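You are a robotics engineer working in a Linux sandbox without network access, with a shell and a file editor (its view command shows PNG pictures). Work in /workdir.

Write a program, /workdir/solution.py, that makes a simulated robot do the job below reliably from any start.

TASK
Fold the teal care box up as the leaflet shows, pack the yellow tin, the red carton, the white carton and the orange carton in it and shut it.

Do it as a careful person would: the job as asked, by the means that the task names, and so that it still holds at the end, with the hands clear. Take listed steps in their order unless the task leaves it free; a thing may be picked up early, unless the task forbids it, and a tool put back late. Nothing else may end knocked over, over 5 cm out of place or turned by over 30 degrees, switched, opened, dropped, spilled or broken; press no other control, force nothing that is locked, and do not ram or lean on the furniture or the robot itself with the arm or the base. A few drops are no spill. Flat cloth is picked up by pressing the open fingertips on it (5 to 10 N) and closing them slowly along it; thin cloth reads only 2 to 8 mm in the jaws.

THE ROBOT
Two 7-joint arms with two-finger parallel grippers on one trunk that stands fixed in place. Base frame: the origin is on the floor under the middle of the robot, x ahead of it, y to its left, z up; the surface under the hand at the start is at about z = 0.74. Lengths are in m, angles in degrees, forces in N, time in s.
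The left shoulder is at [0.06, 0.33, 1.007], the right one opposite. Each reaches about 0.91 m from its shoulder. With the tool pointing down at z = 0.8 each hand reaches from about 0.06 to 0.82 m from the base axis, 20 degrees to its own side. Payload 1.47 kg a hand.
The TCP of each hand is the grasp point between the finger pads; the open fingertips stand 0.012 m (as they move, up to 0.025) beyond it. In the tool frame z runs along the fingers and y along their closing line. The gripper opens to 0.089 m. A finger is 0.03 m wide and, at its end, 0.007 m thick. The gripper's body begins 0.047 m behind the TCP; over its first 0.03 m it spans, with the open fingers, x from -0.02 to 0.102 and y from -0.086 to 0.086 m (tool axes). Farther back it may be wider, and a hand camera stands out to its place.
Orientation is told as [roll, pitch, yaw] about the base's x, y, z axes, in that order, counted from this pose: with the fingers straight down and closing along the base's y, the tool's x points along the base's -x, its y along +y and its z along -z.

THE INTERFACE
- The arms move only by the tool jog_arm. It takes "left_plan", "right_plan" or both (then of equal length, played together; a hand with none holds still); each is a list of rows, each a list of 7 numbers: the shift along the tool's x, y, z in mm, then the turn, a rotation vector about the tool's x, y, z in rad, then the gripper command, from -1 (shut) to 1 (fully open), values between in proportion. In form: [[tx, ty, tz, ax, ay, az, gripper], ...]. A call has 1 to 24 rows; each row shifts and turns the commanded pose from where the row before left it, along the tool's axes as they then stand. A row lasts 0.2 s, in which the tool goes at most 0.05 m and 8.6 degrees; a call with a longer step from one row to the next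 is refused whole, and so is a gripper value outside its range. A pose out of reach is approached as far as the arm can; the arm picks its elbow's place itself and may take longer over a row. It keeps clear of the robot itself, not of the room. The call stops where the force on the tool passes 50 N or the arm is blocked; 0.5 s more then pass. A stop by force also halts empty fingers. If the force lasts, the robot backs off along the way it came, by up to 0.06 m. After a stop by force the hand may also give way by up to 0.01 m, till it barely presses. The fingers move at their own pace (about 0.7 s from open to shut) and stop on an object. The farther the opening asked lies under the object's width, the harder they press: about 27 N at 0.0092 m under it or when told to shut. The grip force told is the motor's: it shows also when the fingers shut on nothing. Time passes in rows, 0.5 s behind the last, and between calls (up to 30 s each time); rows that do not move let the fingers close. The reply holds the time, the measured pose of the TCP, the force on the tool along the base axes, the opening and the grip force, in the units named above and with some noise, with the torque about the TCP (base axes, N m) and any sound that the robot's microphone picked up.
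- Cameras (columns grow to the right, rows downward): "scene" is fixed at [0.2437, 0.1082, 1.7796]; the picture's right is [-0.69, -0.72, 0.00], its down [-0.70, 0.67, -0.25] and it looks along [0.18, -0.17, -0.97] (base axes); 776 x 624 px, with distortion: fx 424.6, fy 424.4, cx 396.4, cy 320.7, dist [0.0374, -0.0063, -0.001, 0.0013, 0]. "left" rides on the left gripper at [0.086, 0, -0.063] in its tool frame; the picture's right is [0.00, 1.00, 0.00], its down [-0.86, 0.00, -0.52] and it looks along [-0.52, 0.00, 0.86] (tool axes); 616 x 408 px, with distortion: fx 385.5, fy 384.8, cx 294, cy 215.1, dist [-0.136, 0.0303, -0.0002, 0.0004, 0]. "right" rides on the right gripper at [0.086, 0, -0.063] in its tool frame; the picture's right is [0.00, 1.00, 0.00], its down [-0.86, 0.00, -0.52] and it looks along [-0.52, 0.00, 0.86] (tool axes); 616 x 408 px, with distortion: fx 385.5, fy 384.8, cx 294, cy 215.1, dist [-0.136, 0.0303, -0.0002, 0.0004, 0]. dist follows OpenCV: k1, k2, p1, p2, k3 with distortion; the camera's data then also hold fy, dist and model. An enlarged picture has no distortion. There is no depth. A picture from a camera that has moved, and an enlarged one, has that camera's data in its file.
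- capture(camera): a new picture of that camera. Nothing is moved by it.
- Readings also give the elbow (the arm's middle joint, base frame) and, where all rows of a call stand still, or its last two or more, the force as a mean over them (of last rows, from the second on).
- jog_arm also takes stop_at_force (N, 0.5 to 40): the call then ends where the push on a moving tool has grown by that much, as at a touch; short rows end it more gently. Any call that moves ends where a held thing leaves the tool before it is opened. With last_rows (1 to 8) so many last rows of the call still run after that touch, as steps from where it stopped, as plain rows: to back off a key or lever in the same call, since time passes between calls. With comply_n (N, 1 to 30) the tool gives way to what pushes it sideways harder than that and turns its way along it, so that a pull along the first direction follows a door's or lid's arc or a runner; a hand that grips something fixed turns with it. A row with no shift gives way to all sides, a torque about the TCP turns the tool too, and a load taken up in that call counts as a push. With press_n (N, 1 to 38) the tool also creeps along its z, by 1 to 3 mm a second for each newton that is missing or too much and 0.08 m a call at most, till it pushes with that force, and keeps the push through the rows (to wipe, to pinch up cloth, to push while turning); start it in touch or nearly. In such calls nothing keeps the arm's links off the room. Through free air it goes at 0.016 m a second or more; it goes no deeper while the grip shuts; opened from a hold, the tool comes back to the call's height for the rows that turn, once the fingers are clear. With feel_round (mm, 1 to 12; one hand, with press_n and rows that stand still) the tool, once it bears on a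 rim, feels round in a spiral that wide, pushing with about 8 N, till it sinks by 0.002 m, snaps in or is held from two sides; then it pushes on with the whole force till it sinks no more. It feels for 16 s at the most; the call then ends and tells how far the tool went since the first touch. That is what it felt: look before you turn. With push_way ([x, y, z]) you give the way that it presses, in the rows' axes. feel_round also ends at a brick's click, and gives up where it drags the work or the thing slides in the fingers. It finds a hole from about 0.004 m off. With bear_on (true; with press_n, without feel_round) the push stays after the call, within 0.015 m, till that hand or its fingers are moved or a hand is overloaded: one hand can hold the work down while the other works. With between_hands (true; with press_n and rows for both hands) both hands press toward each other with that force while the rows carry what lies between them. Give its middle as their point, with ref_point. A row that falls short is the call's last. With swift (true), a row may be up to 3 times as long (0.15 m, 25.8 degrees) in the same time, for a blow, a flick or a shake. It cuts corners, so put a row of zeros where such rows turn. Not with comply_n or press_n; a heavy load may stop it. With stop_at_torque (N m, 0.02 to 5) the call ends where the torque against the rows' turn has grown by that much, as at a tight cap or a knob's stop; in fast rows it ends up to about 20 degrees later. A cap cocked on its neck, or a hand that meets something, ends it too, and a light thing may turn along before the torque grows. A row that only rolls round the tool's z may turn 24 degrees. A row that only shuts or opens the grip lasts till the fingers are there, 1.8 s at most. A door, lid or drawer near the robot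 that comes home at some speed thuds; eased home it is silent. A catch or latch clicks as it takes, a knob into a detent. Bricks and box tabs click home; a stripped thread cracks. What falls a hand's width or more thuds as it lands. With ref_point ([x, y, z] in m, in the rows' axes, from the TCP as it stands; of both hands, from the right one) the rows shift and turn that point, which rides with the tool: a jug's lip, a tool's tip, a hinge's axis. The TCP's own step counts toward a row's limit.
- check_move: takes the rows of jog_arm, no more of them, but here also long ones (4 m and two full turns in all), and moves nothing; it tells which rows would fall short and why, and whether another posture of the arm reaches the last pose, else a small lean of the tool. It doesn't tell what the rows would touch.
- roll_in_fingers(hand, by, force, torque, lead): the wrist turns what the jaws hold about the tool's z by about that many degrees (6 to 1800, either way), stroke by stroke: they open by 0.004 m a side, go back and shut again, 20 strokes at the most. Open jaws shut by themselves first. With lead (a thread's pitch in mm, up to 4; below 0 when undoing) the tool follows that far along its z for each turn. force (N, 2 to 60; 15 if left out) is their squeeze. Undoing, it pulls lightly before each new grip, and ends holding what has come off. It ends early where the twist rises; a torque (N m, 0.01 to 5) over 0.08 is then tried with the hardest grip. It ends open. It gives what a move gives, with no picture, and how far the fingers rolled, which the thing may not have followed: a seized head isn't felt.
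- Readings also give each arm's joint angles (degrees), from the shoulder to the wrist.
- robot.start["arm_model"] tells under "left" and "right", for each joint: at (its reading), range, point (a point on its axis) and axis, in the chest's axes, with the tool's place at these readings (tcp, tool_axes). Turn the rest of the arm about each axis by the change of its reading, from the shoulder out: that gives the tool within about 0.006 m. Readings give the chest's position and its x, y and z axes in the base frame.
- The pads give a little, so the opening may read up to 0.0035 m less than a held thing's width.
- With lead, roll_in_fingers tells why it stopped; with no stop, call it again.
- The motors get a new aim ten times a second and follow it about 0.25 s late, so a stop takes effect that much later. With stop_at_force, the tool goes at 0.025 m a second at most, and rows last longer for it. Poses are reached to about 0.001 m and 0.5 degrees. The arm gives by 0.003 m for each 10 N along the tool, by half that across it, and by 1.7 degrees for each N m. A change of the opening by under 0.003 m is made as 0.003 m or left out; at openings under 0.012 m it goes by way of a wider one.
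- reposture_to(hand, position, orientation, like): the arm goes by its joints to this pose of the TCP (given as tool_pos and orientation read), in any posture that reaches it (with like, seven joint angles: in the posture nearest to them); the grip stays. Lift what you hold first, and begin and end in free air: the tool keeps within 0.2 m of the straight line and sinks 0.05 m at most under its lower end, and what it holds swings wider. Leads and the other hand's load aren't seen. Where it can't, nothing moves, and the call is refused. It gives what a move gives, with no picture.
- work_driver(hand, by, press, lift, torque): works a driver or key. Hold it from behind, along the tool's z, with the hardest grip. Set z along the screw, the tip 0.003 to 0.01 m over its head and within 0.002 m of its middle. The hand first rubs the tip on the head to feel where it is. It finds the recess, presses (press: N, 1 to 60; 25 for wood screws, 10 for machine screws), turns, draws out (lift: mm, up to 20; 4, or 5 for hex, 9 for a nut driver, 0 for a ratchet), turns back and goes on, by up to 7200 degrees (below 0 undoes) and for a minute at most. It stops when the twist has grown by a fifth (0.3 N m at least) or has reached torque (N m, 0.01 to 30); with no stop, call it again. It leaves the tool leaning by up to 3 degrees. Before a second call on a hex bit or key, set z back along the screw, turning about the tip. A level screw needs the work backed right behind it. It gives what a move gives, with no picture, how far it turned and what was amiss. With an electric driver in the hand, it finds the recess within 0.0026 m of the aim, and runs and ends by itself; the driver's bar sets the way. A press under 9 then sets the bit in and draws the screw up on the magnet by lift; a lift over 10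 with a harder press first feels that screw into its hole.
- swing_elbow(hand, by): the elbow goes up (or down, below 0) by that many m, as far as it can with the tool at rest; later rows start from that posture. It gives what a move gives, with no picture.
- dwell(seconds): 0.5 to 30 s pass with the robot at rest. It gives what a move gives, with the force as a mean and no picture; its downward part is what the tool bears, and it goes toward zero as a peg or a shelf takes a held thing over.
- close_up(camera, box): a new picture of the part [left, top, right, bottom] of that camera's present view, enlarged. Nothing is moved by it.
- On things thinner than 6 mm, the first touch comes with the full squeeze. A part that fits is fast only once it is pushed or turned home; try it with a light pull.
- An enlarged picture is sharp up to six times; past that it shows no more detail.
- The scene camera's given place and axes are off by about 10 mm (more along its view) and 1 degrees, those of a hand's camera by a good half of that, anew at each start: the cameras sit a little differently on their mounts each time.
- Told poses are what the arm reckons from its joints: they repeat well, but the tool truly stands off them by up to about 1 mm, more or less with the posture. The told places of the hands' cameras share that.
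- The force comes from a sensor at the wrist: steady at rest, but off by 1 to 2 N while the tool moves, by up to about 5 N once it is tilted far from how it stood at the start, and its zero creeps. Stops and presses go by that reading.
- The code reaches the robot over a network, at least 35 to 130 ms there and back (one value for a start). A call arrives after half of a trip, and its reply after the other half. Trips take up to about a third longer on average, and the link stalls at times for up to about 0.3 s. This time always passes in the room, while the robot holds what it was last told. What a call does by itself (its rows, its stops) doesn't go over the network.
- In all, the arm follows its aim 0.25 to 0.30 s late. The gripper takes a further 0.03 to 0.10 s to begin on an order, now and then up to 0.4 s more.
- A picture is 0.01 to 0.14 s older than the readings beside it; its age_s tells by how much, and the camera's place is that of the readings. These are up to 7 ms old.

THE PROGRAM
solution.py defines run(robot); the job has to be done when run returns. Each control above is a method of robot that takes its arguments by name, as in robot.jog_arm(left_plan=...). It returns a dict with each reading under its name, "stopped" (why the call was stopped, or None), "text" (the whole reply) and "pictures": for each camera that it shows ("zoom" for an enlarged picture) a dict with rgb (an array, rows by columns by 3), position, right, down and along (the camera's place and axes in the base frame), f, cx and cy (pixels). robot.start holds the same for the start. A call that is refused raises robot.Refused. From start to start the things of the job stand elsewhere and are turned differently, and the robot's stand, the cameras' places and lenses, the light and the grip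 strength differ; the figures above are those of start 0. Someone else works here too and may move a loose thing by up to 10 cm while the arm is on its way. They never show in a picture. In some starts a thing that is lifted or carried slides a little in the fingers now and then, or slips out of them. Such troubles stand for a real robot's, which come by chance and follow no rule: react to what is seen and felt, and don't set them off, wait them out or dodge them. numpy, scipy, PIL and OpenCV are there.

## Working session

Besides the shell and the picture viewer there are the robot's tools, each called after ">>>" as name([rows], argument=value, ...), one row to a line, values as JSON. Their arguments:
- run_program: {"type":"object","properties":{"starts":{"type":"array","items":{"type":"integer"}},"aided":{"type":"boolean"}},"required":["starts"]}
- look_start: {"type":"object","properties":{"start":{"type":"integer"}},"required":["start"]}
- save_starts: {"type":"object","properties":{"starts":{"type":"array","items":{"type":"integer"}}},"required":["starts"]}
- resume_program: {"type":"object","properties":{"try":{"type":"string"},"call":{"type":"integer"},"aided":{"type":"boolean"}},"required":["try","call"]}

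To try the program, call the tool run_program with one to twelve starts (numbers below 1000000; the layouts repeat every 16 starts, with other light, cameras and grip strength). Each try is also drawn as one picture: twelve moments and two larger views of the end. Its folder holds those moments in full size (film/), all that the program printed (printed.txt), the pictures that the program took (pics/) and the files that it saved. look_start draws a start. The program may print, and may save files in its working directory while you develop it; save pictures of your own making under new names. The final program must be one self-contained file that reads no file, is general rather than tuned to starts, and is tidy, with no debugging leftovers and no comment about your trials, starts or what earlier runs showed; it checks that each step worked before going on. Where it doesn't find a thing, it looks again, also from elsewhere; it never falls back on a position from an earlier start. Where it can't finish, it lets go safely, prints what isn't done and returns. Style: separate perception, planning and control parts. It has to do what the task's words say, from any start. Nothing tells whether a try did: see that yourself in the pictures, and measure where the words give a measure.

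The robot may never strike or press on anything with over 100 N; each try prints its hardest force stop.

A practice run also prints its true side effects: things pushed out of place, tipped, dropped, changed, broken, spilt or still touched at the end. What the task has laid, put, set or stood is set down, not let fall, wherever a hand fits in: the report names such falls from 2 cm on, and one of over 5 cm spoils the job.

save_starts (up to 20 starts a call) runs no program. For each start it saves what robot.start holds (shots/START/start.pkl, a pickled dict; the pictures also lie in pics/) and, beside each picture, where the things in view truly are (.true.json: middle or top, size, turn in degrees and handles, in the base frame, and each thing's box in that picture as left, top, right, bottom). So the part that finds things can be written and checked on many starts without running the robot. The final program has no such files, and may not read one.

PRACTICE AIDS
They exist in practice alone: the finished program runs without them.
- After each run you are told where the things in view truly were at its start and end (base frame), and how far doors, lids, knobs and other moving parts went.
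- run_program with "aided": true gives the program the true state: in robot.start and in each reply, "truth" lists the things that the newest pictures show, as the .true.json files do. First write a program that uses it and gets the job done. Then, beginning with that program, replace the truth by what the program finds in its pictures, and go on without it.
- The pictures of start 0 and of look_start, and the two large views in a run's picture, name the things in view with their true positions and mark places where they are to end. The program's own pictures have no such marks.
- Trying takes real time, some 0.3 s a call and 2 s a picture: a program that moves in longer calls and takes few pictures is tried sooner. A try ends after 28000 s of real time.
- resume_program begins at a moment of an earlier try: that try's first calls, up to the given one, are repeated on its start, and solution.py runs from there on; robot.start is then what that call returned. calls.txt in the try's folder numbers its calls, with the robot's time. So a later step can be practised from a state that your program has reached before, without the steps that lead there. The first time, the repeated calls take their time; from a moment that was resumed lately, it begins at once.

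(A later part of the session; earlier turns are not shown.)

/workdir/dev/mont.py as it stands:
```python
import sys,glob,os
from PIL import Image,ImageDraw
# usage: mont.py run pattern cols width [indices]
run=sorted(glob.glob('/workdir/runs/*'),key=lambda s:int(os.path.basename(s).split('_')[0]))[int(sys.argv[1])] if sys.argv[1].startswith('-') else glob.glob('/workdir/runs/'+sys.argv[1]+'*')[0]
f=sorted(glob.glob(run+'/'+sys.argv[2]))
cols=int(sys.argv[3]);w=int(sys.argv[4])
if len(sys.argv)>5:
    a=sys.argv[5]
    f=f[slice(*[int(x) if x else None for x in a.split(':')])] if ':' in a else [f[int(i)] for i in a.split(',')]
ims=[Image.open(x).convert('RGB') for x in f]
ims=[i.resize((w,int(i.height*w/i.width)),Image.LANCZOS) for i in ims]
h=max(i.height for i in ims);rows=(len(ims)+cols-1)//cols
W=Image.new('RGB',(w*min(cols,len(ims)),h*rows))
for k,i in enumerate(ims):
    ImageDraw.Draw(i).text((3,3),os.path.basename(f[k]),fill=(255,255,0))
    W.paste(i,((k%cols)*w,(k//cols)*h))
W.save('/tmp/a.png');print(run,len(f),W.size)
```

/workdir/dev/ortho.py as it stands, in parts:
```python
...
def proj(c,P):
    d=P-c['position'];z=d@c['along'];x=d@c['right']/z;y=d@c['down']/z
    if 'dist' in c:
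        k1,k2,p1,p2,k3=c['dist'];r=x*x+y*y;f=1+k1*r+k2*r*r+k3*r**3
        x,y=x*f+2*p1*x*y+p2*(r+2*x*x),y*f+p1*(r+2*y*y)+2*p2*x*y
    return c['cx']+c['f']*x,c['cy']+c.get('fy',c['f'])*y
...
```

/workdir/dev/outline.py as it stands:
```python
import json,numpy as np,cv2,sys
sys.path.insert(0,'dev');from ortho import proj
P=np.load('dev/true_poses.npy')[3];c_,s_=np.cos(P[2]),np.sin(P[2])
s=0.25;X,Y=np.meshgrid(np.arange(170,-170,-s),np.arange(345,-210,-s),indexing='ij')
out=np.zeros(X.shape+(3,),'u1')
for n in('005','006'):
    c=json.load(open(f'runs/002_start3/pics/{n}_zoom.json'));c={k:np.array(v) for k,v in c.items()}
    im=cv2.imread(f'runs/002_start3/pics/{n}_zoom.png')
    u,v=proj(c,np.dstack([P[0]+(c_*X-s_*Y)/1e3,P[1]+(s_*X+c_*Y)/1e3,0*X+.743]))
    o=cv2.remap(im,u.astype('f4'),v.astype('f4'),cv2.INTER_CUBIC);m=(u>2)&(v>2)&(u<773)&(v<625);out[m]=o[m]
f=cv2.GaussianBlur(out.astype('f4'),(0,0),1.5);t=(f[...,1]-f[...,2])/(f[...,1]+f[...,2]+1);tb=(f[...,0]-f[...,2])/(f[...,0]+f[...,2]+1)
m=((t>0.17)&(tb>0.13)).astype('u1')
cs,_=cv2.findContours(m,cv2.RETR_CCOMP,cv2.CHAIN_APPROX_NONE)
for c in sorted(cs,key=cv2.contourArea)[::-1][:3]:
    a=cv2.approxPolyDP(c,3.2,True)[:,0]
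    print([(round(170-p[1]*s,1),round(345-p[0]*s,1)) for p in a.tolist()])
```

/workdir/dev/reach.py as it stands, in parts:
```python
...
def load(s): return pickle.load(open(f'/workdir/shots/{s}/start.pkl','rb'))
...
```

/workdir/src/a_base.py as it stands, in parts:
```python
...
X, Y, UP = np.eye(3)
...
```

```bash
cd /workdir; ls shots/0 shots/0/pics; python3 -c "
import json,glob
f=sorted(glob.glob('shots/0/pics/*scene*.true.json'))[0]
print(open(f).read()[:3000])
import numpy as np
print(np.load('dev/true_poses.npy',allow_pickle=True).round(3))
"
```

```text
shots/0:
pics
start.pkl

shots/0/pics:
000_left.json
000_left.png
000_left.true.json
000_right.json
000_right.png
000_right.true.json
000_scene.json
000_scene.png
000_scene.true.json
{"time_s": 0.0, "things": [{"name": "teal care box", "centre": [0.568, 0.122, 0.741], "size": [0.203, 0.163, 0.003], "yaw": 160.0, "tilt": 0, "foot_top_z": [0.74, 0.743], "box": [262, 297, 352, 396]}, {"name": "yellow tin", "centre": [0.351, 0.174, 0.75], "size": [0.052, 0.052, 0.02], "yaw": -166.0, "tilt": 0, "foot_top_z": [0.74, 0.76], "box": [337, 412, 359, 435]}, {"name": "teal care box inside", "top": [0.567, 0.12, 0.743], "size": [0.176, 0.126], "yaw": 160.0}, {"name": "red carton", "centre": [0.415, 0.313, 0.75], "size": [0.07, 0.042, 0.02], "yaw": -92.0, "tilt": 0, "foot_top_z": [0.74, 0.76], "box": [279, 429, 304, 454]}, {"name": "white carton", "centre": [0.584, -0.296, 0.749], "size": [0.08, 0.036, 0.018], "yaw": 168.0, "tilt": 0, "foot_top_z": [0.74, 0.758], "box": [408, 218, 431, 250]}, {"name": "orange carton", "centre": [0.397, -0.336, 0.75], "size": [0.06, 0.034, 0.02], "yaw": -147.0, "tilt": 0, "foot_top_z": [0.74, 0.76], "box": [470, 262, 494, 281]}, {"name": "teal care box right front ear", "centre": [0.484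, 0.265, 0.741], "handles": [[0.496, 0.285, 0.741]], "moves": "turns", "axis": [0.94, -0.33, 0.0], "pivot": [0.474, 0.238, 0.741], "now": -0.0, "shut_open": [90.0, 0.0], "box": [269, 396, 298, 421]}, {"name": "teal care box right side", "centre": [0.448, 0.164, 0.741], "moves": "turns", "axis": [0.33, 0.94, 0.0], "pivot": [0.472, 0.155, 0.741], "now": 0.0, "shut_open": [90.0, 0.0], "box": [291, 368, 359, 414]}, {"name": "teal care box lid flap", "centre": [0.466, -0.168, 0.741], "handles": [[0.461, -0.181, 0.741]], "moves": "turns", "axis": [-0.94, 0.33, 0.0], "pivot": [0.473, -0.148, 0.741], "now": 0.0, "shut_open": [90.0, 0.0], "box": [396, 267, 438, 331]}, {"name": "teal care box front wall", "centre": [0.604, 0.223, 0.741], "moves": "turns", "axis": [0.94, -0.33, 0.0], "pivot": [0.595, 0.198, 0.741], "now": -0.0, "shut_open": [90.0, 0.0], "box": [242, 321, 289, 401]}, {"name": "teal care box wall top", "centre": [0.613, 0.25, 0.741], "moves": "turns", "axis": [0.94, -0.33, 0.0], "pivot": [0.612, 0.247, 0.741], "now": -0.0, "shut_open": [90.0, 0.0], "box": [240, 330, 260, 377]}, {"name": "teal care box inner wall", "centre": [0.623, 0.277, 0.741], "handles": [[0.629, 0.293, 0.741]], "moves": "turns", "axis": [0.94, -0.33, 0.0], "pivot": [0.615, 0.253, 0.741], "now": -0.0, "shut_open": [90.0, 0.0], "box": [222, 332, 256, 376]}, {"name": "teal care box lid", "centre": [0.498, -0.076, 0.741], "moves": "turns", "axis": [-0.94, 0.33, 0.0], "pivot": [0.524, -0.003, 0.741], "now": 0.0, "shut_open": [90.0, 0.0], "box": [341, 268, 427, 358]}, {"name": "teal care box right lid wing", "centre": [0.387, -0.04, 0.741], "handles": [[0.369, -0.046, 0.741]], "moves": "turns", "axis": [0.33, 0.94, 0.0], "pivot": [0.407, -0.043, 0.741], "now": 0.0, "shut_open": [90.0, 0.0], "box": [373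, 334, 425, 365]}, {"name": "teal care box right back ear", "centre": [0.413, 0.063, 0.741], "handles": [[0.409, 0.041, 0.741]], "moves": "turns", "axis": [-0
[[ 5.680e-01  1.220e-01  2.802e+00]
 [ 5.480e-01 -1.130e-01 -8.600e-02]
 [ 5.230e-01  2.900e-02  2.724e+00]
 [ 6.120e-01 -1.900e-01  4.800e-02]
 [ 5.370e-01  1.050e-01  2.640e-01]
 [ 4.570e-01 -2.000e-02  5.770e-01]
 [ 5.250e-01 -1.030e-01  7.570e-01]
 [ 5.980e-01 -6.900e-02 -2.930e-01]
 [ 6.530e-01 -5.200e-02  6.410e-01]
 [ 3.920e-01 -5.900e-02  2.210e-01]
 [ 6.030e-01 -6.100e-02  2.976e+00]
 [ 4.940e-01 -1.000e-03  3.000e-01]
 [ 5.690e-01  4.200e-02 -5.110e-01]
 [ 6.240e-01  1.990e-01  2.545e+00]
 [ 5.080e-01 -1.120e-01  2.460e-01]
 [ 5.510e-01  9.000e-02 -2.808e+00]]
```

```bash
cd /workdir; python3 dev/mont.py 059_start21 'pics/0*[0-9]_[lr]*.png' 4 480 2:10; cp /tmp/a.png /tmp/b.png; python3 - <<'E'
import glob
from PIL import Image
ims=[]
for s in range(16,24):
    for n in('005_left','006_right'): ims.append(Image.open(f'/workdir/runs/059_start{s}/pics/{n}.png').resize((462,306)))
W=Image.new('RGB',(462*4,306*4))
for k,i in enumerate(ims): W.paste(i,((k%4)*462,(k//4)*306))
W.save('/tmp/a.png')
E
```

```text
/workdir/runs/059_start21 8 (1920, 634)
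```

View /tmp/b.png

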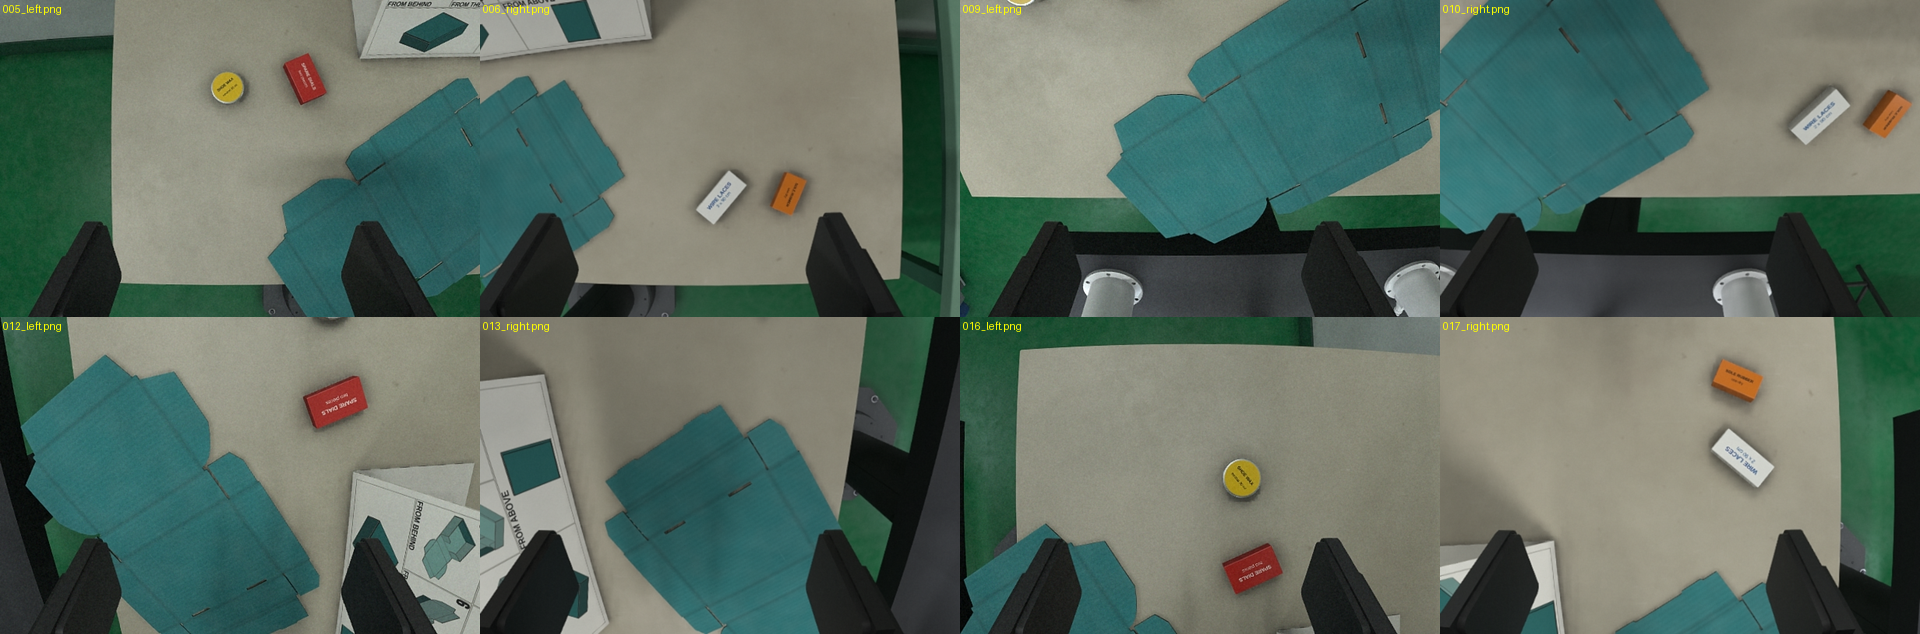

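View /tmp/a.png

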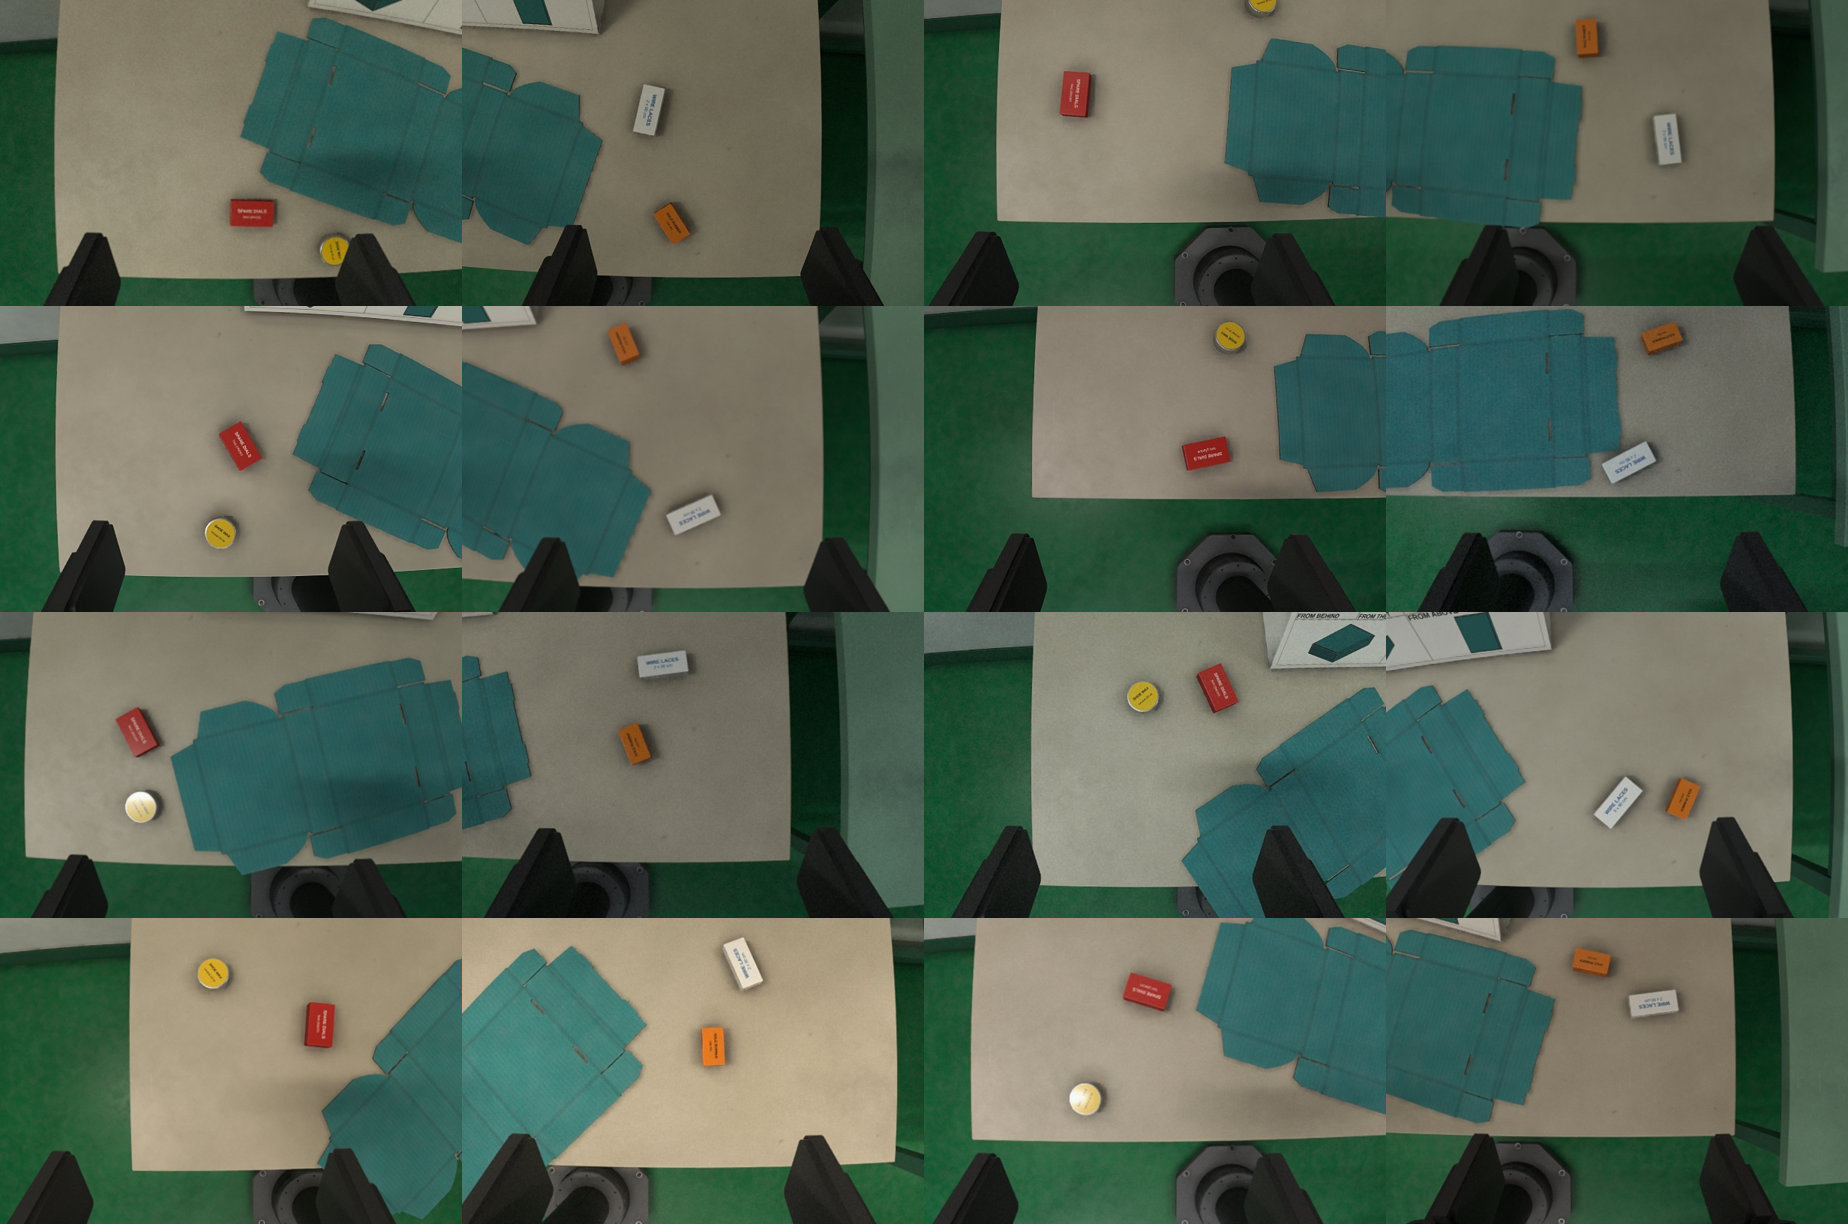

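```bash
cd /workdir; cat > dev/data.py <<'E'
import glob,json,pickle,numpy as np,cv2,os
def pic(f):
    c=json.load(open(f[:-4]+'.json')); c={k:(np.array(v) if isinstance(v,list) else v) for k,v in c.items()}
    c['rgb']=cv2.imread(f)[...,::-1].copy(); c['hand']='left' if 'left' in os.path.basename(f) else 'right'; c['file']=f; return c
def pics(run,skip0=True):
    d=glob.glob(f'/workdir/runs/{run}*')[0]
    return [pic(f) for f in sorted(glob.glob(d+'/pics/*.png')) if ('left' in f or 'right' in f) and not(skip0 and '000_' in f)]
def things(start):
    T={}
    for f in glob.glob(f'/workdir/shots/{start%16}/pics/*.true.json'):
        for t in json.load(open(f))['things']: T[t['name']]=t
    return T
POSES=np.load('/workdir/dev/true_poses.npy')
E
python3 - <<'E'
import sys; sys.path.insert(0,'dev')
from data import *; from ortho import proj
np.set_printoptions(precision=2,suppress=True,linewidth=170)
print(pics('059_start16')[0].keys()); print(things(0).keys())
S={}
for s in range(16,24):
    T=things(s); out=[]
    for c in pics(f'059_start{s}'):
        im=c['rgb'].astype('f4'); L=np.log(im+6); a=L[...,0]-L[...,1]; b=L[...,2]-L[...,1]
        m=(abs(a-.05)<.25)&(abs(b+.1)<.3)&(im[...,1]>70); tab=np.median(im[m],0); out.append(tab.astype(int).tolist())
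        for n in('teal care box','yellow tin','red carton','white carton','orange carton'):
            t=T[n]; u,v=proj(c,np.array(t['centre'][:2]+[t['foot_top_z'][1]]))
            if 15<u<600 and 15<v<270:
                p=np.median(im[int(v)-8:int(v)+9,int(u)-8:int(u)+9].reshape(-1,3),0)/tab; S.setdefault(n,[]).append(p)
    print(s,out[0::2],'|',out[1::2])
for n,v in S.items():
    v=np.array(v); v=v[np.argsort(v[:,2]/v[:,0] if n!='white carton' else v[:,1])]; print(n,len(v)); print(*[v[i] for i in (0,1,len(v)//4,len(v)//2,3*len(v)//4,-4,-3,-2,-1)])
E
```

```text
dict_keys(['position', 'right', 'down', 'along', 'f', 'cx', 'cy', 'fy', 'dist', 'model', 'age_s', 'rgb', 'hand', 'file'])
dict_keys(['teal care box', 'yellow tin', 'teal care box inside', 'red carton', 'white carton', 'orange carton', 'teal care box right front ear', 'teal care box right side', 'teal care box lid flap', 'teal care box front wall', 'teal care box wall top', 'teal care box inner wall', 'teal care box lid', 'teal care box right lid wing', 'teal care box right back ear', 'teal care box left lid wing'])
16 [[137, 129, 107], [147, 140, 117], [126, 119, 98], [137, 129, 107]] | [[110, 104, 86], [111, 105, 87], [125, 118, 98], [114, 108, 89]]
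17 [[141, 133, 114], [147, 140, 123], [141, 134, 114], [148, 140, 120]] | [[111, 107, 90], [106, 102, 86], [111, 106, 89], [109, 105, 88]]
18 [[144, 136, 118], [147, 140, 122], [140, 133, 115], [138, 130, 112]] | [[123, 115, 99], [123, 116, 100], [122, 115, 99], [116, 109, 94]]
19 [[137, 128, 113], [130, 122, 111], [114, 106, 93], [132, 123, 109]] | [[106, 107, 97], [101, 103, 95], [121, 121, 110], [106, 107, 97]]
20 [[134, 130, 111], [103, 101, 87], [115, 111, 94], [132, 128, 110]] | [[114, 112, 98], [101, 100, 88], [109, 106, 93], [103, 101, 88]]
21 [[143, 143, 127], [162, 163, 147], [146, 146, 129], [135, 135, 119]] | [[138, 135, 119], [139, 135, 120], [132, 129, 114], [154, 150, 132]]
22 [[163, 150, 122], [203, 187, 157], [158, 144, 118], [176, 161, 133]] | [[185, 169, 139], [163, 149, 124], [173, 159, 130], [166, 152, 124]]
23 [[164, 153, 134], [163, 153, 134], [143, 134, 116], [168, 157, 137]] | [[128, 118, 99], [127, 117, 99], [118, 108, 91], [125, 115, 96]]
teal care box 26
[0.28 0.6  0.66] [0.38 0.82 0.93] [0.32 0.71 0.82] [0.39 0.87 0.99] [0.3  0.69 0.79] [0.33 0.79 0.9 ] [0.27 0.64 0.73] [0.3  0.73 0.85] [0.26 0.65 0.74]
white carton 21
[1.1  1.19 1.32] [1.17 1.23 1.33] [1.22 1.31 1.52] [1.28 1.36 1.54] [1.3  1.39 1.55] [1.35 1.42 1.59] [1.35 1.42 1.57] [1.34 1.43 1.63] [1.41 1.49 1.67]
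yellow tin 17
[1.18 1.02 0.11] [1.2  1.03 0.15] [1.29 1.1  0.26] [1.3  1.12 0.31] [1.34 1.16 0.46] [1.36 1.2  0.64] [1.35 1.2  0.67] [1.4  1.33 1.07] [1.68 1.62 1.49]
red carton 19
[1.01 0.27 0.26] [0.99 0.27 0.25] [1.05 0.3  0.3 ] [1.07 0.39 0.4 ] [1.05 0.49 0.52] [1.13 0.57 0.61] [1.17 0.74 0.79] [1.21 0.78 0.86] [1.31 0.97 1.08]
orange carton 20
[1.23 0.69 0.18] [0.95 0.55 0.17] [1.18 0.67 0.23] [1.16 0.68 0.27] [1.14 0.72 0.32] [1.2  0.72 0.34] [1.19 0.71 0.34] [1.13 0.8  0.47] [1.16 0.84 0.69]
```

```bash
cd /workdir; python3 - <<'E'
import sys; sys.path.insert(0,'dev')
from data import *; from ortho import proj
rows=[]
for n in('yellow tin','white carton','red carton','orange carton'):
    row=[]
    for s in range(16,24):
        T=things(s); t=T[n]; k=0
        for c in pics(f'059_start{s}'):
            u,v=proj(c,np.array(t['centre'][:2]+[.75]))
            if 45<u<570 and 45<v<300 and k<2:
                row.append(cv2.resize(c['rgb'][int(v)-45:int(v)+45,int(u)-45:int(u)+45],(225,225),interpolation=cv2.INTER_CUBIC)); k+=1
    row=(row+[row[0]*0]*16)[:16]
    rows+=[np.hstack(row[:8]),np.hstack(row[8:])] if n in('yellow tin','white carton') else [np.hstack(row[::2])]
cv2.imwrite('/tmp/a.png',np.vstack(rows)[...,::-1])
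E
```

```text
(no output)
```

View /tmp/a.png

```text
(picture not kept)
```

```bash
cd /workdir
python3 - <<'E'
import sys; sys.path.insert(0,'dev')
from data import *; from ortho import proj
# ortho picture of blank from hand pictures with true pose, to check the outline's corners
P=POSES[3];c_,s_=np.cos(P[2]),np.sin(P[2])
s=0.3;X,Y=np.meshgrid(np.arange(170,-10,-s),np.arange(345,-210,-s),indexing='ij')
out=np.zeros(X.shape+(3,),'u1')
for n in('005','006'):
    c=json.load(open(f'runs/002_start3/pics/{n}_zoom.json'));c={k:np.array(v) for k,v in c.items()}
    im=cv2.imread(f'runs/002_start3/pics/{n}_zoom.png')
    u,v=proj(c,np.dstack([P[0]+(c_*X-s_*Y)/1e3,P[1]+(s_*X+c_*Y)/1e3,0*X+.743]))
    o=cv2.remap(im,u.astype('f4'),v.astype('f4'),cv2.INTER_CUBIC);m=(u>2)&(v>2)&(u<773)&(v<625);out[m]=o[m]
cv2.imwrite('/tmp/a.png',np.clip(out*1.4,0,255).astype('u1'))
E
python3 dev/outline.py
```

```text
[(94.0, 344.2), (-66.0, 345.0), (-77.0, 308.2), (-78.5, 306.5), (-83.5, 305.2), (-84.0, 299.2), (-125.5, 283.2), (-127.5, 208.2), (-119.0, 190.0), (-110.0, 176.0), (-101.5, 167.0), (-95.0, 162.5), (-88.0, 160.8), (-87.2, 158.2), (-87.8, 155.5), (-90.5, 155.0), (-92.0, 104.5), (-94.2, 101.2), (-96.0, 102.5), (-95.0, 158.0), (-129.2, 158.8), (-128.0, 150.0), (-135.8, 148.2), (-139.8, 139.8), (-140.5, 104.5), (-142.5, 102.0), (-144.8, 23.0), (-146.2, -52.5), (-144.5, -54.8), (-145.2, -92.5), (-136.0, -111.8), (-102.2, -112.8), (-101.0, -103.5), (-100.0, -56.0), (-99.0, -54.8), (-97.5, -55.5), (-96.8, -59.5), (-98.0, -64.0), (-99.0, -107.8), (-95.0, -109.5), (-93.5, -159.8), (-92.5, -162.5), (-73.5, -163.0), (-68.8, -166.2), (-39.8, -167.0), (-36.5, -164.2), (35.0, -165.8), (38.2, -166.0), (41.5, -169.0), (70.8, -169.8), (74.2, -167.0), (94.2, -167.5), (95.5, -164.5), (99.5, -115.5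), (100.2, -114.0), (103.8, -113.2), (104.8, -61.2), (105.8, -60.2), (107.2, -61.0), (105.8, -107.5), (106.5, -118.2), (140.8, -119.0), (151.2, -100.0), (152.0, -64.8), (154.2, -59.8), (158.5, 83.5), (158.5, 94.5), (156.8, 96.0), (158.0, 132.0), (148.8, 151.8), (114.0, 152.8), (111.8, 97.0), (110.0, 96.2), (108.2, 99.5), (109.8, 149.2), (106.2, 150.8), (106.0, 153.5), (107.2, 156.0), (115.0, 157.8), (122.0, 162.2), (130.8, 171.0), (140.5, 185.0), (149.2, 201.5), (151.5, 276.8), (110.5, 295.0), (110.2, 300.8), (104.2, 303.5)]
[(-149.5, 143.5), (-151.0, 140.0), (-149.8, 137.5), (-152.0, 137.0), (-152.8, 139.2), (-151.5, 141.2), (-153.2, 140.5), (-153.5, 141.8), (-154.8, 141.8), (-155.2, 138.5), (-157.0, 138.2), (-156.2, 137.0), (-157.2, 136.2), (-159.2, 138.2), (-157.2, 140.8), (-159.5, 140.5), (-159.2, 138.2), (-160.8, 136.8), (-158.0, 135.8), (-157.2, 133.8), (-159.8, 132.2), (-160.5, 134.8), (-161.8, 134.2), (-160.2, 132.8), (-162.5, 132.5), (-162.5, 135.2), (-165.0, 136.2), (-169.8, 133.2), (-169.8, 12.8), (-161.8, -32.0), (-150.2, 118.8), (-150.5, 129.8), (-149.5, 130.5), (-148.8, 138.5)]
[(-33.2, -51.2), (-34.0, -55.0), (-69.8, -53.5), (-69.8, -50.8), (-67.8, -49.2), (-38.0, -50.0)]
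```

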